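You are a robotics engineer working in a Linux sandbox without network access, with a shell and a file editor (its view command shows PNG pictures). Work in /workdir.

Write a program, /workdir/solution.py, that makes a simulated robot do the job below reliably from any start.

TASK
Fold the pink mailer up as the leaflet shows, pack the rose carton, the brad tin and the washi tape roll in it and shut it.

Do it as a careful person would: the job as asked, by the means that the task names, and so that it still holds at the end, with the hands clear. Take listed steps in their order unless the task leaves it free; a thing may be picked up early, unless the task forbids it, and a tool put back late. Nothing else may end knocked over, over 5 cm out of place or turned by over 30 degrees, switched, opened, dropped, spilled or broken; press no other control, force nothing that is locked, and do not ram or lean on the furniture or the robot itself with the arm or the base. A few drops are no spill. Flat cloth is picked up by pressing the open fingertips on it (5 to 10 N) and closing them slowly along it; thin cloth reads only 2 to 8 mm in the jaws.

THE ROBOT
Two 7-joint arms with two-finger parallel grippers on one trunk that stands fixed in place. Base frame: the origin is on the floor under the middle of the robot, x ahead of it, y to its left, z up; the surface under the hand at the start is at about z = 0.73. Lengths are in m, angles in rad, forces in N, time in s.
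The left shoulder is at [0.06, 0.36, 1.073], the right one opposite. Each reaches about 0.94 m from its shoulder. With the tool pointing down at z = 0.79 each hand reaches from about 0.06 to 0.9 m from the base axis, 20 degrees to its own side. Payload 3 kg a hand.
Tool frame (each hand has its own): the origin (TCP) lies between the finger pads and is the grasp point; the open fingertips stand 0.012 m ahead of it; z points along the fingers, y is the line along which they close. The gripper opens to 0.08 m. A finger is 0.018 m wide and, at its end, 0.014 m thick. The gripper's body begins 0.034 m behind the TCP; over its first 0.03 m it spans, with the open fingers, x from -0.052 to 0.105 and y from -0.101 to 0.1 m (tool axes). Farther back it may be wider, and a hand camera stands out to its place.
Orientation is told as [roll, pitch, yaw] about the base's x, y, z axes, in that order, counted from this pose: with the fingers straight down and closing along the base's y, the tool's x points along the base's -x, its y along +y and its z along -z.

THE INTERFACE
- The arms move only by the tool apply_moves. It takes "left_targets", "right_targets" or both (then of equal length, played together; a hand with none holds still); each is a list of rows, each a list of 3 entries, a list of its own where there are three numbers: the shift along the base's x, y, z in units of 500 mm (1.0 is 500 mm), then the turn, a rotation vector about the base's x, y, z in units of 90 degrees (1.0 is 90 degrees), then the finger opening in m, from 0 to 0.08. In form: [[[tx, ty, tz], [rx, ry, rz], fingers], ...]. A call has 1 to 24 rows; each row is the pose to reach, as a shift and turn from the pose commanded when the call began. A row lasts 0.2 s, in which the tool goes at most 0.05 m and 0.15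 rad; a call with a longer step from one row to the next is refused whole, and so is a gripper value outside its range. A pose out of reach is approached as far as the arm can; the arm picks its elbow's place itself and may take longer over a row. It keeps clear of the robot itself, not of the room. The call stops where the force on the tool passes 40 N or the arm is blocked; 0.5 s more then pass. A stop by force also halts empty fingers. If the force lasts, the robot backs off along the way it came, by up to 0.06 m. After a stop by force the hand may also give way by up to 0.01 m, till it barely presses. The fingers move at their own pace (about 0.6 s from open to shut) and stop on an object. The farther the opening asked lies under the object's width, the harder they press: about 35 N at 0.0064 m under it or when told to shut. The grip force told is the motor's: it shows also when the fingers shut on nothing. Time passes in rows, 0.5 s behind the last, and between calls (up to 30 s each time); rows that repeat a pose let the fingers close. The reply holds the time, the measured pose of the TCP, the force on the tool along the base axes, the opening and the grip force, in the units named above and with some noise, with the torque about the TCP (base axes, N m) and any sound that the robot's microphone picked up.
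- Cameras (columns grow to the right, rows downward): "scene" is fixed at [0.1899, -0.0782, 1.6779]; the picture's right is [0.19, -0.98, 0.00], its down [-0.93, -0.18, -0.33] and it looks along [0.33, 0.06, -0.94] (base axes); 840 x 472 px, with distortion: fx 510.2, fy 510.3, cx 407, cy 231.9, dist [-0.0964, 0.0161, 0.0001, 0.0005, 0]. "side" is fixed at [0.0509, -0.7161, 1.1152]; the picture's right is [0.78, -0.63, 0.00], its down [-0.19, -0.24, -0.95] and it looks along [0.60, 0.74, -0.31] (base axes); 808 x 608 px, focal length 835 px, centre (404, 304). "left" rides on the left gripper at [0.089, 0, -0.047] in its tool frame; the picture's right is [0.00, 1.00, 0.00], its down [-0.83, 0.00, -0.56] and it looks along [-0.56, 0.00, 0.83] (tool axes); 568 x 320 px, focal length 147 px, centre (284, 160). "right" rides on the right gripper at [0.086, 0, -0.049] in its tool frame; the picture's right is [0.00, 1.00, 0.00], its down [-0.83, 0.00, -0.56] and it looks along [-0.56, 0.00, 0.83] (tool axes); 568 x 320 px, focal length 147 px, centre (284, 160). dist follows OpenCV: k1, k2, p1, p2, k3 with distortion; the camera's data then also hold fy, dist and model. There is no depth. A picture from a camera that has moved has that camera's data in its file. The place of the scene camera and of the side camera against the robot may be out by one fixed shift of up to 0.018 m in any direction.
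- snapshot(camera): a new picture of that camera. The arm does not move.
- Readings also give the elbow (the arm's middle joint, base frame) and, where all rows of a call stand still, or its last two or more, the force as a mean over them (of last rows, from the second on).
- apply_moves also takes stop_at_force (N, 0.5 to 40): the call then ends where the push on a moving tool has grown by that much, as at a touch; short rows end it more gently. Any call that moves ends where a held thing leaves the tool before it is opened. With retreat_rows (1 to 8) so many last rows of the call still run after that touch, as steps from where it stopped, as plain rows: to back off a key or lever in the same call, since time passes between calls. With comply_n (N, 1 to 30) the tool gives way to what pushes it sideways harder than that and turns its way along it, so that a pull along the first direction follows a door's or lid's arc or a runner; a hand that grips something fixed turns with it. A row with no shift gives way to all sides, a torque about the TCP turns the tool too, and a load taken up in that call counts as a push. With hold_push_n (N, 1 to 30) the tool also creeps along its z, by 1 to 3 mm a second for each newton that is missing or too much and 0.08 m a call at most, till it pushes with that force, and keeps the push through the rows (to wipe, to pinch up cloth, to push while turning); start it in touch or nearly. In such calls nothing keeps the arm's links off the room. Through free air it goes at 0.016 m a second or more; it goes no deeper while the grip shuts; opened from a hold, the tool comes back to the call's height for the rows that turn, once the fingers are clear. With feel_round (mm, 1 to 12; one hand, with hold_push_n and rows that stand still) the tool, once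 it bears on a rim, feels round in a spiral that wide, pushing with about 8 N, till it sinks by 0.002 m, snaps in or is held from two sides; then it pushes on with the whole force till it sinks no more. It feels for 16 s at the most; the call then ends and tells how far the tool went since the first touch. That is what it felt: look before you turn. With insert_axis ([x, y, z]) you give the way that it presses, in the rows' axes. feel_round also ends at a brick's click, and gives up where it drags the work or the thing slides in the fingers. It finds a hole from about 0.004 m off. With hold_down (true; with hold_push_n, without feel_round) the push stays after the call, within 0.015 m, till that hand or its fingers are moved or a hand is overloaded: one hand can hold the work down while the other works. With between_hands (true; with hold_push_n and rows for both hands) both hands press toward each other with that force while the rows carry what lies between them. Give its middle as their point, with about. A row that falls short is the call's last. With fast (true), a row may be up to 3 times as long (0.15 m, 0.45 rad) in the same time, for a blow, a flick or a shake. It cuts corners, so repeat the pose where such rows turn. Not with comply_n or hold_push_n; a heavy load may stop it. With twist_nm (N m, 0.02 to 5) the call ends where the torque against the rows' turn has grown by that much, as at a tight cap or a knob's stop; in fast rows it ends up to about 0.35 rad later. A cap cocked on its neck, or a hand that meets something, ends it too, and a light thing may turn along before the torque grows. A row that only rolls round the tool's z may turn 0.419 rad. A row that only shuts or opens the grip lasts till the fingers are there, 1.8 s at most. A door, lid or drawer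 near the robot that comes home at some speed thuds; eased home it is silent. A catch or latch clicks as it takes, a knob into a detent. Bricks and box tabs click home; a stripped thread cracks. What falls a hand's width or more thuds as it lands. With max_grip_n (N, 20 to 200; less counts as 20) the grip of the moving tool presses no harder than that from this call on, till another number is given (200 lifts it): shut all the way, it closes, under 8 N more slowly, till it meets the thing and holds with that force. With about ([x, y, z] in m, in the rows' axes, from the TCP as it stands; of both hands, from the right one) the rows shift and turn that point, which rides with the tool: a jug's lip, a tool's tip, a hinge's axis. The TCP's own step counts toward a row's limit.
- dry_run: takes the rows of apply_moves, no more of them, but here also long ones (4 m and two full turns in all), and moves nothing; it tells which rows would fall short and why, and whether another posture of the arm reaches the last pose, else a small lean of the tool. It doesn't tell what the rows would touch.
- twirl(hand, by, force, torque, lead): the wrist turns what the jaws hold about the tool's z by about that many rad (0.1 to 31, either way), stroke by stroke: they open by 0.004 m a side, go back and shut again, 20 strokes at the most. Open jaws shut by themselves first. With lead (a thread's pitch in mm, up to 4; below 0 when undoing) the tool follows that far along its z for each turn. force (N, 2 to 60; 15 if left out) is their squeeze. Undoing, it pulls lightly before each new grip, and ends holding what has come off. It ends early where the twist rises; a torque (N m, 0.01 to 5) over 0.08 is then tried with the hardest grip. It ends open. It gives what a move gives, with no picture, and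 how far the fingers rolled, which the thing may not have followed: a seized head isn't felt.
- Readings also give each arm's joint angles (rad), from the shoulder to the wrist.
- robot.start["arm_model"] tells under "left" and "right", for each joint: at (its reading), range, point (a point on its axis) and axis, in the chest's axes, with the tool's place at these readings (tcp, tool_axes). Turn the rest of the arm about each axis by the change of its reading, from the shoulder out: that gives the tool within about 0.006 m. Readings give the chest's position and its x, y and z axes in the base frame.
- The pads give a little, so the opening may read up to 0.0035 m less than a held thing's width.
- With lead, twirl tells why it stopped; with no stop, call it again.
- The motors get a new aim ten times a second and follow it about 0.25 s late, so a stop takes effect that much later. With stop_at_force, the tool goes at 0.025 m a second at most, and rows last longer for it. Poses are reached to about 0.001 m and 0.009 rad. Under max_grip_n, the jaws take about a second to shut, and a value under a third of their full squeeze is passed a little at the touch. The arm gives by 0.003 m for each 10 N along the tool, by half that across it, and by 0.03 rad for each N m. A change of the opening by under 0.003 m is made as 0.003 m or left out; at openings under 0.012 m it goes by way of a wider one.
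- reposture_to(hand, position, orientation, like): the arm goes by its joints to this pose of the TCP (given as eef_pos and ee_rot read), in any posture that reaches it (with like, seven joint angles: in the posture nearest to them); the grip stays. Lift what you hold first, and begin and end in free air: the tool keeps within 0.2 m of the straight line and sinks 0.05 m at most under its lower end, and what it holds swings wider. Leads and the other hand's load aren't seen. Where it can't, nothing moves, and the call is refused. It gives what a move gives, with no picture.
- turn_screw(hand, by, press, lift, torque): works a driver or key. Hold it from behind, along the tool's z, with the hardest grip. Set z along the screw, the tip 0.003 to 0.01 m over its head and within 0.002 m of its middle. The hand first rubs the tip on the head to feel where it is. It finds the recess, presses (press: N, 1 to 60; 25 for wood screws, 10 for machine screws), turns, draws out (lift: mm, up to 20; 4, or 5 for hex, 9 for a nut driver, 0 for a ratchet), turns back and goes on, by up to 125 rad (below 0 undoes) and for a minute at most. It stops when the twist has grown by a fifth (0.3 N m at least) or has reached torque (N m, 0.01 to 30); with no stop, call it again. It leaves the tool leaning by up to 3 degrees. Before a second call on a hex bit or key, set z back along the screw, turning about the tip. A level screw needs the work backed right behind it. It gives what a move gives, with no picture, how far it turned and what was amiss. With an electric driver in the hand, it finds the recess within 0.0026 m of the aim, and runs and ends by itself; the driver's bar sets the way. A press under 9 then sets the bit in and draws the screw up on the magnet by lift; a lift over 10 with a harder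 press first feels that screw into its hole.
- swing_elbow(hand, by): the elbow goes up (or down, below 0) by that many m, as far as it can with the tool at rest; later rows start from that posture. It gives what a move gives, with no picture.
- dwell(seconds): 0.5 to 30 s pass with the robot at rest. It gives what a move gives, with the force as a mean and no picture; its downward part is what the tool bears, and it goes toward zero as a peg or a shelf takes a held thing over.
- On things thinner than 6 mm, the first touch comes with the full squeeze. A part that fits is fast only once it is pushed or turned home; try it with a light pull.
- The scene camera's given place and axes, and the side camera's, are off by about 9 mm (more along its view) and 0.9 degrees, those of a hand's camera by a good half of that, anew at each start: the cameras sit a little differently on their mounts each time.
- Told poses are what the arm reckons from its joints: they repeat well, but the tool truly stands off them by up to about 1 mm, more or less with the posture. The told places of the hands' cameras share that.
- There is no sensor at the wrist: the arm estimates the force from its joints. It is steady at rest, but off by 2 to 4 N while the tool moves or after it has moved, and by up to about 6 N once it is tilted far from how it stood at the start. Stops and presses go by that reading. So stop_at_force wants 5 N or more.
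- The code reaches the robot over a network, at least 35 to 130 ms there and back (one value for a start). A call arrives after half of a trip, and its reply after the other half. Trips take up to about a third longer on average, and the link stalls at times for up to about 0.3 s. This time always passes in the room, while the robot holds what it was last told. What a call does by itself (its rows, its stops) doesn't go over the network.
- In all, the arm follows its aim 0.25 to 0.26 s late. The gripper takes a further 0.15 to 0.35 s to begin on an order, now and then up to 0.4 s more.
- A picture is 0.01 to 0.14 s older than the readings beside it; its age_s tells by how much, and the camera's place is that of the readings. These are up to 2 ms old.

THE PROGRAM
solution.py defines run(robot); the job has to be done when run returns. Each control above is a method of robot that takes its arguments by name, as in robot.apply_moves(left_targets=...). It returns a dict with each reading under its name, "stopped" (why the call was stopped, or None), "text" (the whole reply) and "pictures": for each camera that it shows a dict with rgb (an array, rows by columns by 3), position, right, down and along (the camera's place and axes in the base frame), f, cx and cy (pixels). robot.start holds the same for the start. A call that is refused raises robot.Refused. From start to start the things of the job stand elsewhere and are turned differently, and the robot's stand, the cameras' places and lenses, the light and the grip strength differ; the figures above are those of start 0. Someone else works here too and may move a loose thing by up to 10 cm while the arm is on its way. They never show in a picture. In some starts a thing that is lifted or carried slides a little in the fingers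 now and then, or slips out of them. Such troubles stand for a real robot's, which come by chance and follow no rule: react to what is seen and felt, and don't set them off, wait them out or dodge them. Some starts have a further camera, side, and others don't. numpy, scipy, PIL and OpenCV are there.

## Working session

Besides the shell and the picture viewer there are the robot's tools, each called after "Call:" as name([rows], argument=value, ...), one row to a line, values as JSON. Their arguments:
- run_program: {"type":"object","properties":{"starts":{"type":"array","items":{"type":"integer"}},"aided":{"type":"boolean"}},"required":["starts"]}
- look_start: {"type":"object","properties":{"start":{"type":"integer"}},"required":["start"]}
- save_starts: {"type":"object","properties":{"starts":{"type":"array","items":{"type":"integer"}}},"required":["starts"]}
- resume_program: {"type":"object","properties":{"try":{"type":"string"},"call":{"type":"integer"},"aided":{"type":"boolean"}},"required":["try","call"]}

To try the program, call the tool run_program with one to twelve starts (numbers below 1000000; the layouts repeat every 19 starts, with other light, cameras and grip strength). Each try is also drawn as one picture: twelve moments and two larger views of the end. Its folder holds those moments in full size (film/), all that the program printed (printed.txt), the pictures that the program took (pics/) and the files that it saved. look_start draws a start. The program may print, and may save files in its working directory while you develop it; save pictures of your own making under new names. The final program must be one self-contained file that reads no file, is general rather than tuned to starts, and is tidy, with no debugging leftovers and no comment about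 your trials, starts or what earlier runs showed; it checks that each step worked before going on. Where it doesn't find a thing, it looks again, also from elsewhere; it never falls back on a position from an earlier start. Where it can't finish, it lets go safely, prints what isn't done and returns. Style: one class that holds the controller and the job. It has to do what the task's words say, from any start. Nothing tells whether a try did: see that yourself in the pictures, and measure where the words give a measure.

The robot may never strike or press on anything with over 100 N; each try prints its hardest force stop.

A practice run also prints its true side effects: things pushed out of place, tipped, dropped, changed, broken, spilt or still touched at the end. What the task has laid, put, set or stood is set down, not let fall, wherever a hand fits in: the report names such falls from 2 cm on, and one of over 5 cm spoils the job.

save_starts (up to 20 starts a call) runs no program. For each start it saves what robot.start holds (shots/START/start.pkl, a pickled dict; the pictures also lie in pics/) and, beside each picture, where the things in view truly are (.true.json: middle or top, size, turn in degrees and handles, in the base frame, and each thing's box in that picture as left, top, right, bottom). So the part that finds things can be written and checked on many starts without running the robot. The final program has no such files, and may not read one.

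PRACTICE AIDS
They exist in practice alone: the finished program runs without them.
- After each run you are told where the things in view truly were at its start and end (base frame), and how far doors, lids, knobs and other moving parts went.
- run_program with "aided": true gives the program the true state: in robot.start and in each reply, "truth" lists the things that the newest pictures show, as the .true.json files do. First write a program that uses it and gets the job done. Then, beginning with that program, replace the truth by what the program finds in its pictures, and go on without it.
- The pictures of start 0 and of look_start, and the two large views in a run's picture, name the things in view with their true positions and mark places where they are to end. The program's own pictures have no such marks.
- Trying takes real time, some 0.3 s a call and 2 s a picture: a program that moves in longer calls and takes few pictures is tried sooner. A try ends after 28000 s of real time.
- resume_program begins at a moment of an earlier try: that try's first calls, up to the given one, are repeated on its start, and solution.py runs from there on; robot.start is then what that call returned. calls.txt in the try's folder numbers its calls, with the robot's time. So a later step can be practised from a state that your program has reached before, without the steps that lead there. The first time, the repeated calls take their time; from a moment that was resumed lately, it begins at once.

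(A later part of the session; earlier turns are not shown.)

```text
truly, at the start (base frame, m): pink mailer middle [0.463, -0.129, 0.731], turned -77.0 degrees; rose carton middle [0.435, 0.184, 0.746], turned 128.0 degrees; pink mailer inside top [0.467, -0.128, 0.733], turned -77.0 degrees; brad tin middle [0.511, 0.231, 0.746], turned 122.0 degrees; washi tape roll middle [0.588, 0.279, 0.746], turned 122.0 degrees; pink mailer right lid wing middle [0.635, -0.182, 0.731], turned to 0.0 degrees (shut 90.0, open 0.0); pink mailer lid middle [0.614, -0.094, 0.731], turned to -0.0 degrees (shut 90.0, open 0.0); pink mailer right back ear middle [0.561, -0.211, 0.731], turned to 0.0 degrees (shut 90.0, open 0.0); mailer leaflet middle [0.855, -0.101, 0.863], turned -95.0 degrees; pink mailer tuck flap middle [0.684, -0.077, 0.731], turned to -0.0 degrees (shut 90.0, open 0.0); pink mailer back wall middle [0.539, -0.111, 0.731], turned to -0.0 degrees (shut 90.0, open 0.0); small project board middle [0.511, 0.231, 0.733], turned 122.0 degrees; pink mailer right outer wall middle [0.488, -0.236, 0.731], turned to -0.0 degrees (shut 90.0, open 0.0); pink mailer right wall top middle [0.495, -0.265, 0.731], turned to -0.0 degrees (shut 90.0, open 0.0); pink mailer left lid wing middle [0.594, -0.005, 0.731], turned to 0.0 degrees (shut 90.0, open 0.0); pink mailer right inner wall middle [0.502, -0.293, 0.731], turned to -0.0 degrees (shut 90.0, open 0.0)
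truly, at the end (base frame, m): pink mailer middle [0.469, -0.119, 0.731], turned -93.0 degrees; rose carton middle [0.487, -0.082, 0.743], turned 178.0 degrees; pink mailer inside top [0.473, -0.119, 0.733], turned -93.0 degrees; brad tin middle [0.491, -0.144, 0.743], turned 116.0 degrees; washi tape roll middle [0.451, -0.123, 0.743], turned 118.0 degrees; pink mailer right wall top middle [0.465, -0.199, 0.785], turned to 89.7 degrees (shut 90.0, open 0.0); pink mailer left wall top middle [0.473, -0.039, 0.784], turned to 94.8 degrees (shut 90.0, open 0.0); pink mailer left outer wall middle [0.473, -0.036, 0.758], turned to 89.5 degrees (shut 90.0, open 0.0); pink mailer right outer wall middle [0.464, -0.202, 0.758], turned to 89.5 degrees (shut 90.0, open 0.0); pink mailer left lid wing middle [0.473, -0.048, 0.763], turned to 91.8 degrees (shut 90.0, open 0.0); pink mailer left front ear middle [0.444, -0.037, 0.757], turned to 89.4 degrees (shut 90.0, open 0.0); pink mailer right inner wall middle [0.465, -0.195, 0.759], turned to 89.6 degrees (shut 90.0, open 0.0); pink mailer left inner wall middle [0.473, -0.043, 0.758], turned to 84.4 degrees (shut 90.0, open 0.0); pink mailer right lid wing middle [0.466, -0.187, 0.764], turned to 103.3 degrees (shut 90.0, open 0.0); pink mailer right back ear middle [0.493, -0.201, 0.756], turned to 89.4 degrees (shut 90.0, open 0.0); pink mailer right front ear middle [0.435, -0.197, 0.757], turned to 89.4 degrees (shut 90.0, open 0.0)
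truly, parts that move: pink mailer right lid wing turns from 90 (shut) to 0 (open) degrees: 0 at the start, -0.4 to 172 on the way, 103.3 at the end; pink mailer lid turns from 90 (shut) to 0 (open) degrees: -0 at the start, -66.6 to 123.8 on the way, 91.5 at the end; pink mailer right back ear turns from 90 (shut) to 0 (open) degrees: 0 at the start, -15.9 to 116 on the way, 89.4 at the end; pink mailer tuck flap turns from 90 (shut) to 0 (open) degrees: -0 at the start, -1.3 to 108.1 on the way, 88 at the end; pink mailer back wall turns from 90 (shut) to 0 (open) degrees: -0 at the start, -0 to 150.4 on the way, 91.2 at the end; pink mailer right outer wall turns from 90 (shut) to 0 (open) degrees: -0 at the start, -0 to 90.6 on the way, 89.5 at the end; pink mailer right wall top turns from 90 (shut) to 0 (open) degrees: -0 at the start, -0 to 99.1 on the way, 89.7 at the end; pink mailer left lid wing turns from 90 (shut) to 0 (open) degrees: 0 at the start, -3.1 to 172 on the way, 91.8 at the end
While trying to raise the back wall: the lid did not stay up
While trying to raise the back wall: an arm fell short of its aim
While trying to roll the right wall in: stopped in row 13 (left hand): the force on the tool passed its limit at 40 N (the readings are from after the stop); the commanded pose is now the measured one
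The mailer is folded, packed and shut.

start 178: the program ran to its end; ended at 812 s after 556 calls; force stops 1, the hardest at 40 N; side effects: none; picture: runs/079_start178/film.png
truly, at the start (base frame, m): pink mailer middle [0.542, -0.197, 0.731], turned -74.0 degrees; rose carton middle [0.576, 0.264, 0.746], turned 51.0 degrees; pink mailer inside top [0.545, -0.196, 0.733], turned -74.0 degrees; brad tin middle [0.64, 0.201, 0.746], turned 45.0 degrees; washi tape roll middle [0.704, 0.137, 0.746], turned 45.0 degrees; pink mailer front wall middle [0.467, -0.219, 0.731], turned to 0.0 degrees (shut 90.0, open 0.0); small project board middle [0.64, 0.201, 0.733], turned 45.0 degrees; pink mailer right front ear middle [0.496, -0.317, 0.731], turned to -0.0 degrees (shut 90.0, open 0.0); pink mailer right outer wall middle [0.572, -0.303, 0.731], turned to -0.0 degrees (shut 90.0, open 0.0); pink mailer right wall top middle [0.58, -0.331, 0.731], turned to -0.0 degrees (shut 90.0, open 0.0); pink mailer left front ear middle [0.44, -0.12, 0.731], turned to -0.0 degrees (shut 90.0, open 0.0); pink mailer right inner wall middle [0.588, -0.359, 0.731], turned to -0.0 degrees (shut 90.0, open 0.0); pink mailer back wall middle [0.617, -0.175, 0.731], turned to -0.0 degrees (shut 90.0, open 0.0); pink mailer right back ear middle [0.644, -0.274, 0.731], turned to 0.0 degrees (shut 90.0, open 0.0); pink mailer left outer wall middle [0.511, -0.091, 0.731], turned to -0.0 degrees (shut 90.0, open 0.0); pink mailer left wall top middle [0.503, -0.063, 0.731], turned to -0.0 degrees (shut 90.0, open 0.0)
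truly, at the end (base frame, m): pink mailer middle [0.471, -0.109, 0.731], turned -92.0 degrees; rose carton middle [0.493, -0.073, 0.743], turned 178.0 degrees; pink mailer inside top [0.475, -0.109, 0.733], turned -92.0 degrees; brad tin middle [0.497, -0.134, 0.743], turned 42.0 degrees; washi tape roll middle [0.457, -0.114, 0.743], turned 43.0 degrees; pink mailer left wall top middle [0.474, -0.028, 0.784], turned to 94.8 degrees (shut 90.0, open 0.0); pink mailer right wall top middle [0.469, -0.189, 0.785], turned to 90.3 degrees (shut 90.0, open 0.0); pink mailer left outer wall middle [0.474, -0.025, 0.758], turned to 89.5 degrees (shut 90.0, open 0.0); pink mailer right outer wall middle [0.469, -0.192, 0.758], turned to 89.5 degrees (shut 90.0, open 0.0); pink mailer left lid wing middle [0.474, -0.037, 0.763], turned to 91.9 degrees (shut 90.0, open 0.0); pink mailer left front ear middle [0.444, -0.028, 0.757], turned to 89.4 degrees (shut 90.0, open 0.0); pink mailer left inner wall middle [0.474, -0.032, 0.758], turned to 84.4 degrees (shut 90.0, open 0.0); pink mailer right inner wall middle [0.469, -0.185, 0.759], turned to 89.0 degrees (shut 90.0, open 0.0); pink mailer right lid wing middle [0.47, -0.176, 0.764], turned to 103.3 degrees (shut 90.0, open 0.0); pink mailer right front ear middle [0.439, -0.188, 0.757], turned to 89.4 degrees (shut 90.0, open 0.0); pink mailer right back ear middle [0.497, -0.19, 0.756], turned to 89.4 degrees (shut 90.0, open 0.0)
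truly, parts that move: pink mailer front wall turns from 90 (shut) to 0 (open) degrees: 0 at the start, 0 to 145.9 on the way, 89.1 at the end; pink mailer right front ear turns from 90 (shut) to 0 (open) degrees: -0 at the start, -24.6 to 116.3 on the way, 89.4 at the end; pink mailer right outer wall turns from 90 (shut) to 0 (open) degrees: -0 at the start, -0.1 to 90.8 on the way, 89.5 at the end; pink mailer right wall top turns from 90 (shut) to 0 (open) degrees: -0 at the start, -0 to 98.8 on the way, 90.3 at the end; pink mailer left front ear turns from 90 (shut) to 0 (open) degrees: -0 at the start, -24.6 to 115.5 on the way, 89.4 at the end; pink mailer right inner wall turns from 90 (shut) to 0 (open) degrees: -0 at the start, -0 to 101 on the way, 89 at the end; pink mailer back wall turns from 90 (shut) to 0 (open) degrees: -0 at the start, -0 to 141.7 on the way, 91.2 at the end; pink mailer right back ear turns from 90 (shut) to 0 (open) degrees: 0 at the start, -15.1 to 114.9 on the way, 89.4 at the end
While trying to raise the back wall: stopped in row 3 (left hand): the force on the tool passed its limit at 40 N (the readings are from after the stop); the commanded pose is now the measured one
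The mailer is folded, packed and shut.

start 179: the program ran to its end; ended at 820 s after 542 calls; force stops 0; side effects: none; picture: runs/079_start179/film.png
truly, at the start (base frame, m): pink mailer middle [0.42, -0.23, 0.731], turned -39.0 degrees; rose carton middle [0.389, 0.141, 0.746], turned 92.0 degrees; pink mailer inside top [0.422, -0.226, 0.733], turned -39.0 degrees; brad tin middle [0.479, 0.134, 0.746], turned 86.0 degrees; washi tape roll middle [0.568, 0.127, 0.746], turned 86.0 degrees; small project board middle [0.479, 0.134, 0.733], turned 86.0 degrees; pink mailer right front ear middle [0.451, -0.353, 0.731], turned to -0.0 degrees (shut 90.0, open 0.0); pink mailer right outer wall middle [0.505, -0.299, 0.731], turned to -0.0 degrees (shut 90.0, open 0.0); pink mailer front wall middle [0.371, -0.29, 0.731], turned to 0.0 degrees (shut 90.0, open 0.0); pink mailer right wall top middle [0.529, -0.317, 0.731], turned to -0.0 degrees (shut 90.0, open 0.0); pink mailer right inner wall middle [0.551, -0.336, 0.731], turned to -0.0 degrees (shut 90.0, open 0.0); pink mailer right back ear middle [0.547, -0.234, 0.731], turned to 0.0 degrees (shut 90.0, open 0.0); pink mailer back wall middle [0.469, -0.169, 0.731], turned to -0.0 degrees (shut 90.0, open 0.0); pink mailer tuck flap middle [0.562, -0.053, 0.731], turned to -0.0 degrees (shut 90.0, open 0.0); pink mailer left lid wing middle [0.446, -0.052, 0.731], turned to 0.0 degrees (shut 90.0, open 0.0); pink mailer left front ear middle [0.292, -0.225, 0.731], turned to -0.0 degrees (shut 90.0, open 0.0)
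truly, at the end (base frame, m): pink mailer middle [0.473, -0.164, 0.732], turned -90.0 degrees; rose carton middle [0.492, -0.126, 0.744], turned -179.0 degrees; pink mailer inside top [0.477, -0.164, 0.733], turned -90.0 degrees; brad tin middle [0.497, -0.188, 0.743], turned 83.0 degrees; washi tape roll middle [0.456, -0.169, 0.743], turned 86.0 degrees; pink mailer left wall top middle [0.473, -0.083, 0.784], turned to 94.9 degrees (shut 90.0, open 0.0); pink mailer right wall top middle [0.473, -0.244, 0.785], turned to 89.9 degrees (shut 90.0, open 0.0); pink mailer left outer wall middle [0.473, -0.08, 0.758], turned to 89.5 degrees (shut 90.0, open 0.0); pink mailer left lid wing middle [0.474, -0.092, 0.764], turned to 91.4 degrees (shut 90.0, open 0.0); pink mailer right outer wall middle [0.473, -0.247, 0.758], turned to 89.5 degrees (shut 90.0, open 0.0); pink mailer left inner wall middle [0.473, -0.087, 0.758], turned to 84.3 degrees (shut 90.0, open 0.0); pink mailer left front ear middle [0.444, -0.083, 0.757], turned to 89.4 degrees (shut 90.0, open 0.0); pink mailer right inner wall middle [0.473, -0.24, 0.759], turned to 89.3 degrees (shut 90.0, open 0.0); pink mailer right lid wing middle [0.474, -0.231, 0.764], turned to 103.3 degrees (shut 90.0, open 0.0); pink mailer right front ear middle [0.443, -0.244, 0.757], turned to 89.4 degrees (shut 90.0, open 0.0); pink mailer left back ear middle [0.502, -0.084, 0.756], turned to 89.4 degrees (shut 90.0, open 0.0)
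truly, parts that move: pink mailer right front ear turns from 90 (shut) to 0 (open) degrees: -0 at the start, -27.6 to 116.1 on the way, 89.4 at the end; pink mailer right outer wall turns from 90 (shut) to 0 (open) degrees: -0 at the start, -0 to 90.7 on the way, 89.5 at the end; pink mailer front wall turns from 90 (shut) to 0 (open) degrees: 0 at the start, 0 to 147.1 on the way, 89.7 at the end; pink mailer right wall top turns from 90 (shut) to 0 (open) degrees: -0 at the start, -0 to 98.8 on the way, 89.9 at the end; pink mailer right inner wall turns from 90 (shut) to 0 (open) degrees: -0 at the start, -0 to 104.3 on the way, 89.3 at the end; pink mailer right back ear turns from 90 (shut) to 0 (open) degrees: 0 at the start, -11.2 to 115.6 on the way, 89.4 at the end; pink mailer back wall turns from 90 (shut) to 0 (open) degrees: -0 at the start, -0 to 149.1 on the way, 90.7 at the end; pink mailer tuck flap turns from 90 (shut) to 0 (open) degrees: -0 at the start, -0 to 106.3 on the way, 88 at the end
The mailer is folded, packed and shut.

start 180: the program ran to its end; ended at 815 s after 551 calls; force stops 1, the hardest at 73 N; side effects: none; picture: runs/079_start180/film.png
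truly, at the start (base frame, m): pink mailer middle [0.523, -0.247, 0.731], turned -114.0 degrees; rose carton middle [0.543, 0.024, 0.746], turned -174.0 degrees; pink mailer inside top [0.527, -0.249, 0.733], turned -114.0 degrees; brad tin middle [0.544, 0.114, 0.746], turned 180.0 degrees; washi tape roll middle [0.544, 0.204, 0.746], turned 180.0 degrees; pink mailer front wall middle [0.452, -0.215, 0.731], turned to 0.0 degrees (shut 90.0, open 0.0); small project board middle [0.544, 0.114, 0.733], turned 180.0 degrees; pink mailer back wall middle [0.595, -0.279, 0.731], turned to -0.0 degrees (shut 90.0, open 0.0); pink mailer left front ear middle [0.495, -0.122, 0.731], turned to -0.0 degrees (shut 90.0, open 0.0); pink mailer left outer wall middle [0.568, -0.147, 0.731], turned to -0.0 degrees (shut 90.0, open 0.0); pink mailer right front ear middle [0.412, -0.309, 0.731], turned to -0.0 degrees (shut 90.0, open 0.0); pink mailer right outer wall middle [0.478, -0.347, 0.731], turned to -0.0 degrees (shut 90.0, open 0.0); pink mailer left wall top middle [0.58, -0.119, 0.731], turned to -0.0 degrees (shut 90.0, open 0.0); pink mailer right wall top middle [0.466, -0.375, 0.731], turned to -0.0 degrees (shut 90.0, open 0.0); pink mailer left back ear middle [0.635, -0.185, 0.731], turned to 0.0 degrees (shut 90.0, open 0.0); pink mailer right back ear middle [0.551, -0.372, 0.731], turned to 0.0 degrees (shut 90.0, open 0.0)
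truly, at the end (base frame, m): pink mailer middle [0.471, -0.248, 0.732], turned -91.0 degrees; rose carton middle [0.49, -0.209, 0.744], turned -180.0 degrees; pink mailer inside top [0.475, -0.248, 0.733], turned -91.0 degrees; brad tin middle [0.494, -0.271, 0.743], turned 177.0 degrees; washi tape roll middle [0.453, -0.252, 0.743], turned 178.0 degrees; pink mailer left wall top middle [0.471, -0.168, 0.784], turned to 94.9 degrees (shut 90.0, open 0.0); pink mailer right wall top middle [0.47, -0.328, 0.784], turned to 90.5 degrees (shut 90.0, open 0.0); pink mailer left outer wall middle [0.471, -0.165, 0.758], turned to 89.5 degrees (shut 90.0, open 0.0); pink mailer right outer wall middle [0.47, -0.332, 0.758], turned to 89.5 degrees (shut 90.0, open 0.0); pink mailer left lid wing middle [0.472, -0.177, 0.763], turned to 93.0 degrees (shut 90.0, open 0.0); pink mailer left inner wall middle [0.471, -0.172, 0.758], turned to 84.3 degrees (shut 90.0, open 0.0); pink mailer right inner wall middle [0.47, -0.324, 0.759], turned to 88.7 degrees (shut 90.0, open 0.0); pink mailer left front ear middle [0.442, -0.168, 0.757], turned to 89.4 degrees (shut 90.0, open 0.0); pink mailer right lid wing middle [0.471, -0.316, 0.764], turned to 103.3 degrees (shut 90.0, open 0.0); pink mailer right front ear middle [0.44, -0.328, 0.757], turned to 89.4 degrees (shut 90.0, open 0.0); pink mailer left back ear middle [0.5, -0.168, 0.756], turned to 89.4 degrees (shut 90.0, open 0.0)
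truly, parts that move: pink mailer front wall turns from 90 (shut) to 0 (open) degrees: 0 at the start, 0 to 139.3 on the way, 89.3 at the end; pink mailer back wall turns from 90 (shut) to 0 (open) degrees: -0 at the start, -0 to 149.7 on the way, 91.1 at the end; pink mailer left front ear turns from 90 (shut) to 0 (open) degrees: -0 at the start, -9 to 113.3 on the way, 89.4 at the end; pink mailer left outer wall turns from 90 (shut) to 0 (open) degrees: -0 at the start, -0 to 90.5 on the way, 89.5 at the end; pink mailer right front ear turns from 90 (shut) to 0 (open) degrees: -0 at the start, -9 to 117.2 on the way, 89.4 at the end; pink mailer right outer wall turns from 90 (shut) to 0 (open) degrees: -0 at the start, -0 to 90.6 on the way, 89.5 at the end; pink mailer left wall top turns from 90 (shut) to 0 (open) degrees: -0 at the start, -0 to 99.3 on the way, 94.9 at the end; pink mailer right wall top turns from 90 (shut) to 0 (open) degrees: -0 at the start, -0 to 99.3 on the way, 90.5 at the end
While trying to raise the front wall: stopped in row 18 (right hand): the force on the tool passed its limit at 73 N (the readings are from after the stop); the commanded pose is now the measured one
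The mailer is folded, packed and shut.

start 181: the program ran to its end; ended at 951 s after 662 calls; force stops 2, the hardest at 40 N; side effects: none; picture: runs/079_start181/film.png
truly, at the start (base frame, m): pink mailer middle [0.334, -0.061, 0.731], turned -78.0 degrees; rose carton middle [0.476, 0.39, 0.746], turned 4.0 degrees; pink mailer inside top [0.338, -0.06, 0.733], turned -78.0 degrees; brad tin middle [0.472, 0.3, 0.746], turned -2.0 degrees; washi tape roll middle [0.469, 0.21, 0.746], turned -2.0 degrees; pink mailer right lid wing middle [0.504, -0.119, 0.731], turned to 0.0 degrees (shut 90.0, open 0.0); pink mailer lid middle [0.485, -0.03, 0.731], turned to -0.0 degrees (shut 90.0, open 0.0); pink mailer tuck flap middle [0.556, -0.015, 0.731], turned to -0.0 degrees (shut 90.0, open 0.0); pink mailer right back ear middle [0.429, -0.146, 0.731], turned to 0.0 degrees (shut 90.0, open 0.0); pink mailer back wall middle [0.41, -0.045, 0.731], turned to -0.0 degrees (shut 90.0, open 0.0); mailer leaflet middle [0.756, -0.04, 0.863], turned -84.0 degrees; small project board middle [0.472, 0.3, 0.733], turned -2.0 degrees; pink mailer left lid wing middle [0.467, 0.06, 0.731], turned to 0.0 degrees (shut 90.0, open 0.0); pink mailer right outer wall middle [0.356, -0.169, 0.731], turned to -0.0 degrees (shut 90.0, open 0.0); pink mailer left back ear middle [0.388, 0.055, 0.731], turned to 0.0 degrees (shut 90.0, open 0.0); pink mailer right wall top middle [0.362, -0.198, 0.731], turned to -0.0 degrees (shut 90.0, open 0.0)
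truly, at the end (base frame, m): pink mailer middle [0.472, -0.063, 0.732], turned -93.0 degrees; rose carton middle [0.493, -0.026, 0.744], turned -2.0 degrees; pink mailer inside top [0.476, -0.063, 0.733], turned -93.0 degrees; brad tin middle [0.496, -0.089, 0.743], turned -6.0 degrees; washi tape roll middle [0.457, -0.068, 0.743], turned -5.0 degrees; pink mailer left wall top middle [0.475, 0.018, 0.784], turned to 94.9 degrees (shut 90.0, open 0.0); pink mailer right wall top middle [0.468, -0.143, 0.785], turned to 90.1 degrees (shut 90.0, open 0.0); pink mailer left outer wall middle [0.475, 0.021, 0.758], turned to 89.5 degrees (shut 90.0, open 0.0); pink mailer right outer wall middle [0.468, -0.146, 0.758], turned to 89.5 degrees (shut 90.0, open 0.0); pink mailer left lid wing middle [0.476, 0.006, 0.764], turned to 100.5 degrees (shut 90.0, open 0.0); pink mailer left front ear middle [0.446, 0.019, 0.757], turned to 89.4 degrees (shut 90.0, open 0.0); pink mailer right inner wall middle [0.468, -0.139, 0.759], turned to 89.1 degrees (shut 90.0, open 0.0); pink mailer left inner wall middle [0.475, 0.014, 0.758], turned to 84.3 degrees (shut 90.0, open 0.0); pink mailer right lid wing middle [0.47, -0.13, 0.764], turned to 103.3 degrees (shut 90.0, open 0.0); pink mailer right front ear middle [0.439, -0.141, 0.757], turned to 89.4 degrees (shut 90.0, open 0.0); pink mailer right back ear middle [0.497, -0.144, 0.756], turned to 89.4 degrees (shut 90.0, open 0.0)
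truly, parts that move: pink mailer right lid wing turns from 90 (shut) to 0 (open) degrees: 0 at the start, -0.6 to 172 on the way, 103.3 at the end; pink mailer lid turns from 90 (shut) to 0 (open) degrees: -0 at the start, -67.1 to 121.6 on the way, 91.5 at the end; pink mailer tuck flap turns from 90 (shut) to 0 (open) degrees: -0 at the start, -0 to 105.6 on the way, 88 at the end; pink mailer right back ear turns from 90 (shut) to 0 (open) degrees: 0 at the start, -16.2 to 113.8 on the way, 89.4 at the end; pink mailer back wall turns from 90 (shut) to 0 (open) degrees: -0 at the start, -0 to 150.8 on the way, 90.5 at the end; pink mailer left lid wing turns from 90 (shut) to 0 (open) degrees: 0 at the start, -3 to 172 on the way, 100.5 at the end; pink mailer right outer wall turns from 90 (shut) to 0 (open) degrees: -0 at the start, -0 to 90.7 on the way, 89.5 at the end; pink mailer left back ear turns from 90 (shut) to 0 (open) degrees: 0 at the start, -31.9 to 112.9 on the way, 89.4 at the end
While trying to turn the blank: stopped in row 12 (left hand): the force on the tool passed its limit at 40 N (the readings are from after the stop); the commanded pose is now the measured one
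While trying to turn the blank: stopped in row 13 (left hand): the force on the tool passed its limit at 40 N (the readings are from after the stop); the commanded pose is now the measured one
While trying to raise the back wall: the lid did not stay up
While trying to raise the back wall: an arm fell short of its aim
The mailer is folded, packed and shut.

start 182: the program ran to its end; ended at 850 s after 562 calls; force stops 1, the hardest at 40 N; side effects: none; picture: runs/079_start182/film.png
truly, at the start (base frame, m): pink mailer middle [0.486, -0.184, 0.731], turned 154.0 degrees; rose carton middle [0.538, 0.083, 0.746], turned -136.0 degrees; pink mailer inside top [0.484, -0.188, 0.733], turned 154.0 degrees; brad tin middle [0.483, 0.154, 0.746], turned -142.0 degrees; washi tape roll middle [0.428, 0.226, 0.746], turned -142.0 degrees; pink mailer left back ear middle [0.545, -0.298, 0.731], turned to 0.0 degrees (shut 90.0, open 0.0); pink mailer left inner wall middle [0.638, -0.257, 0.731], turned to -0.0 degrees (shut 90.0, open 0.0); pink mailer left wall top middle [0.612, -0.245, 0.731], turned to -0.0 degrees (shut 90.0, open 0.0); pink mailer left lid wing middle [0.501, -0.364, 0.731], turned to 0.0 degrees (shut 90.0, open 0.0); pink mailer left outer wall middle [0.585, -0.232, 0.731], turned to -0.0 degrees (shut 90.0, open 0.0); pink mailer back wall middle [0.452, -0.255, 0.731], turned to -0.0 degrees (shut 90.0, open 0.0); pink mailer lid middle [0.419, -0.324, 0.731], turned to -0.0 degrees (shut 90.0, open 0.0); pink mailer left front ear middle [0.611, -0.16, 0.731], turned to -0.0 degrees (shut 90.0, open 0.0); small project board middle [0.483, 0.154, 0.733], turned -142.0 degrees; pink mailer tuck flap middle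 [0.388, -0.389, 0.731], turned to -0.0 degrees (shut 90.0, open 0.0); pink mailer front wall middle [0.52, -0.114, 0.731], turned to 0.0 degrees (shut 90.0, open 0.0)
truly, at the end (base frame, m): pink mailer middle [0.466, -0.216, 0.732], turned -91.0 degrees; rose carton middle [0.486, -0.179, 0.744], turned -1.0 degrees; pink mailer inside top [0.47, -0.216, 0.733], turned -91.0 degrees; brad tin middle [0.492, -0.24, 0.743], turned -147.0 degrees; washi tape roll middle [0.45, -0.222, 0.743], turned -145.0 degrees; pink mailer left wall top middle [0.468, -0.136, 0.784], turned to 94.9 degrees (shut 90.0, open 0.0); pink mailer right wall top middle [0.465, -0.296, 0.785], turned to 90.2 degrees (shut 90.0, open 0.0); pink mailer left outer wall middle [0.468, -0.132, 0.758], turned to 89.5 degrees (shut 90.0, open 0.0); pink mailer right outer wall middle [0.465, -0.299, 0.758], turned to 89.5 degrees (shut 90.0, open 0.0); pink mailer left lid wing middle [0.468, -0.145, 0.763], turned to 93.5 degrees (shut 90.0, open 0.0); pink mailer left inner wall middle [0.468, -0.139, 0.758], turned to 84.3 degrees (shut 90.0, open 0.0); pink mailer left front ear middle [0.438, -0.135, 0.757], turned to 89.4 degrees (shut 90.0, open 0.0); pink mailer right inner wall middle [0.465, -0.292, 0.759], turned to 89.0 degrees (shut 90.0, open 0.0); pink mailer right lid wing middle [0.466, -0.283, 0.764], turned to 103.3 degrees (shut 90.0, open 0.0); pink mailer right front ear middle [0.435, -0.295, 0.757], turned to 89.4 degrees (shut 90.0, open 0.0); pink mailer left back ear middle [0.496, -0.136, 0.756], turned to 89.4 degrees (shut 90.0, open 0.0)
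truly, parts that move: pink mailer left back ear turns from 90 (shut) to 0 (open) degrees: 0 at the start, -31.1 to 112.9 on the way, 89.4 at the end; pink mailer left inner wall turns from 90 (shut) to 0 (open) degrees: -0 at the start, -0 to 101.2 on the way, 84.3 at the end; pink mailer left wall top turns from 90 (shut) to 0 (open) degrees: -0 at the start, -0 to 99.3 on the way, 94.9 at the end; pink mailer left lid wing turns from 90 (shut) to 0 (open) degrees: 0 at the start, -3 to 172 on the way, 93.5 at the end; pink mailer left outer wall turns from 90 (shut) to 0 (open) degrees: -0 at the start, -0 to 90.5 on the way, 89.5 at the end; pink mailer back wall turns from 90 (shut) to 0 (open) degrees: -0 at the start, -0 to 150.5 on the way, 91.2 at the end; pink mailer lid turns from 90 (shut) to 0 (open) degrees: -0 at the start, -67.6 to 91.5 on the way, 91.5 at the end; pink mailer left front ear turns from 90 (shut) to 0 (open) degrees: -0 at the start, -24.3 to 113 on the way, 89.4 at the end
While trying to fold the right ears in: stopped in row 3 (left hand): the force on the tool passed its limit at 40 N (the readings are from after the stop); the commanded pose is now the measured one
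The mailer is folded, packed and shut.

start 183: the program ran to its end; ended at 958 s after 621 calls; force stops 1, the hardest at 40 N; side effects: none; picture: runs/079_start183/film.png
truly, at the start (base frame, m): pink mailer middle [0.421, -0.175, 0.731], turned -114.0 degrees; rose carton middle [0.578, 0.179, 0.746], turned -94.0 degrees; pink mailer inside top [0.425, -0.177, 0.733], turned -114.0 degrees; brad tin middle [0.489, 0.194, 0.746], turned -100.0 degrees; washi tape roll middle [0.401, 0.209, 0.746], turned -100.0 degrees; pink mailer back wall middle [0.493, -0.207, 0.731], turned to -0.0 degrees (shut 90.0, open 0.0); pink mailer right back ear middle [0.45, -0.3, 0.731], turned to 0.0 degrees (shut 90.0, open 0.0); pink mailer lid middle [0.563, -0.237, 0.731], turned to -0.0 degrees (shut 90.0, open 0.0); pink mailer right outer wall middle [0.377, -0.276, 0.731], turned to -0.0 degrees (shut 90.0, open 0.0); pink mailer left back ear middle [0.532, -0.112, 0.731], turned to 0.0 degrees (shut 90.0, open 0.0); pink mailer right lid wing middle [0.527, -0.321, 0.731], turned to 0.0 degrees (shut 90.0, open 0.0); pink mailer left outer wall middle [0.465, -0.074, 0.731], turned to -0.0 degrees (shut 90.0, open 0.0); pink mailer front wall middle [0.35, -0.144, 0.731], turned to 0.0 degrees (shut 90.0, open 0.0); pink mailer left lid wing middle [0.6, -0.154, 0.731], turned to 0.0 degrees (shut 90.0, open 0.0); pink mailer right wall top middle [0.365, -0.303, 0.731], turned to -0.0 degrees (shut 90.0, open 0.0); small project board middle [0.489, 0.194, 0.733], turned -100.0 degrees
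truly, at the end (base frame, m): pink mailer middle [0.471, -0.242, 0.731], turned -93.0 degrees; rose carton middle [0.493, -0.205, 0.743], turned -3.0 degrees; pink mailer inside top [0.475, -0.242, 0.733], turned -93.0 degrees; brad tin middle [0.495, -0.268, 0.743], turned -104.0 degrees; washi tape roll middle [0.456, -0.247, 0.743], turned -110.0 degrees; pink mailer left wall top middle [0.475, -0.162, 0.784], turned to 94.8 degrees (shut 90.0, open 0.0); pink mailer right wall top middle [0.467, -0.322, 0.785], turned to 90.0 degrees (shut 90.0, open 0.0); pink mailer left outer wall middle [0.475, -0.159, 0.758], turned to 89.5 degrees (shut 90.0, open 0.0); pink mailer right outer wall middle [0.466, -0.326, 0.758], turned to 89.5 degrees (shut 90.0, open 0.0); pink mailer left lid wing middle [0.475, -0.171, 0.763], turned to 92.3 degrees (shut 90.0, open 0.0); pink mailer left front ear middle [0.446, -0.161, 0.757], turned to 89.4 degrees (shut 90.0, open 0.0); pink mailer left inner wall middle [0.475, -0.166, 0.758], turned to 84.4 degrees (shut 90.0, open 0.0); pink mailer right inner wall middle [0.467, -0.318, 0.759], turned to 89.2 degrees (shut 90.0, open 0.0); pink mailer right lid wing middle [0.468, -0.31, 0.764], turned to 103.3 degrees (shut 90.0, open 0.0); pink mailer right back ear middle [0.495, -0.324, 0.756], turned to 89.4 degrees (shut 90.0, open 0.0); pink mailer right front ear middle [0.437, -0.321, 0.757], turned to 89.4 degrees (shut 90.0, open 0.0)
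truly, parts that move: pink mailer back wall turns from 90 (shut) to 0 (open) degrees: -0 at the start, -0 to 149.2 on the way, 91.2 at the end; pink mailer right back ear turns from 90 (shut) to 0 (open) degrees: 0 at the start, -11.5 to 114.1 on the way, 89.4 at the end; pink mailer lid turns from 90 (shut) to 0 (open) degrees: -0 at the start, -65.2 to 91.5 on the way, 91.5 at the end; pink mailer right outer wall turns from 90 (shut) to 0 (open) degrees: -0 at the start, -0.1 to 90.7 on the way, 89.5 at the end; pink mailer left back ear turns from 90 (shut) to 0 (open) degrees: 0 at the start, -27.6 to 115.5 on the way, 89.4 at the end; pink mailer right lid wing turns from 90 (shut) to 0 (open) degrees: 0 at the start, 0 to 172 on the way, 103.3 at the end; pink mailer left outer wall turns from 90 (shut) to 0 (open) degrees: -0 at the start, -0 to 90.5 on the way, 89.5 at the end; pink mailer front wall turns from 90 (shut) to 0 (open) degrees: 0 at the start, 0 to 147.8 on the way, 89.1 at the end
While trying to raise the back wall: stopped in row 4 (right hand): the force on the tool passed its limit at 40 N (the readings are from after the stop); the commanded pose is now the measured one
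While trying to pack the washi tape roll: stopped in row 4 (left hand): the held thing left the tool; the commanded pose is now the measured one
The mailer is folded, packed and shut.
```

```bash
cd /workdir; ls runs/079_start180; cat runs/079_start180/printed.txt; head -60 runs/079_start180/calls.txt
```

```text
calls.txt
film
film.png
pics
printed.txt
solution.py
While trying to raise the front wall: stopped in row 18 (right hand): the force on the tool passed its limit at 73 N (the readings are from after the stop); the commanded pose is now the measured one
The mailer is folded, packed and shut.
1 2.2 s apply_moves
2 6.4 s reposture_to
3 7.9 s apply_moves
4 13.2 s reposture_to
5 14.0 s apply_moves
6 14.0 s snapshot
7 14.1 s snapshot
8 14.2 s snapshot
9 16.8 s apply_moves
10 16.9 s snapshot
11 17.0 s snapshot
12 19.4 s apply_moves
13 19.4 s snapshot
14 19.5 s snapshot
15 21.9 s apply_moves
16 22.0 s snapshot
17 22.0 s snapshot
18 25.2 s reposture_to
19 26.0 s apply_moves
20 28.1 s reposture_to
21 28.8 s apply_moves
22 30.2 s apply_moves
23 30.3 s snapshot
24 30.3 s snapshot
25 30.4 s snapshot
26 33.8 s apply_moves
27 39.0 s apply_moves
28 43.9 s apply_moves
29 45.1 s apply_moves
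30 48.2 s apply_moves
31 51.2 s reposture_to
32 52.5 s apply_moves
33 56.5 s reposture_to
34 57.8 s apply_moves
35 57.8 s snapshot
36 57.9 s snapshot
37 58.0 s snapshot
38 61.3 s reposture_to
39 62.5 s apply_moves
40 64.1 s reposture_to
41 64.9 s apply_moves
42 64.9 s snapshot
43 65.0 s snapshot
44 65.1 s snapshot
45 68.9 s apply_moves
46 69.7 s apply_moves
47 70.4 s apply_moves
48 71.2 s apply_moves
49 72.0 s apply_moves
50 72.7 s apply_moves
51 73.5 s apply_moves
52 74.2 s apply_moves
53 77.6 s apply_moves
54 79.0 s apply_moves
55 79.7 s apply_moves
56 80.5 s apply_moves
57 81.3 s apply_moves
58 82.0 s apply_moves
59 82.8 s apply_moves
60 83.5 s apply_moves
```

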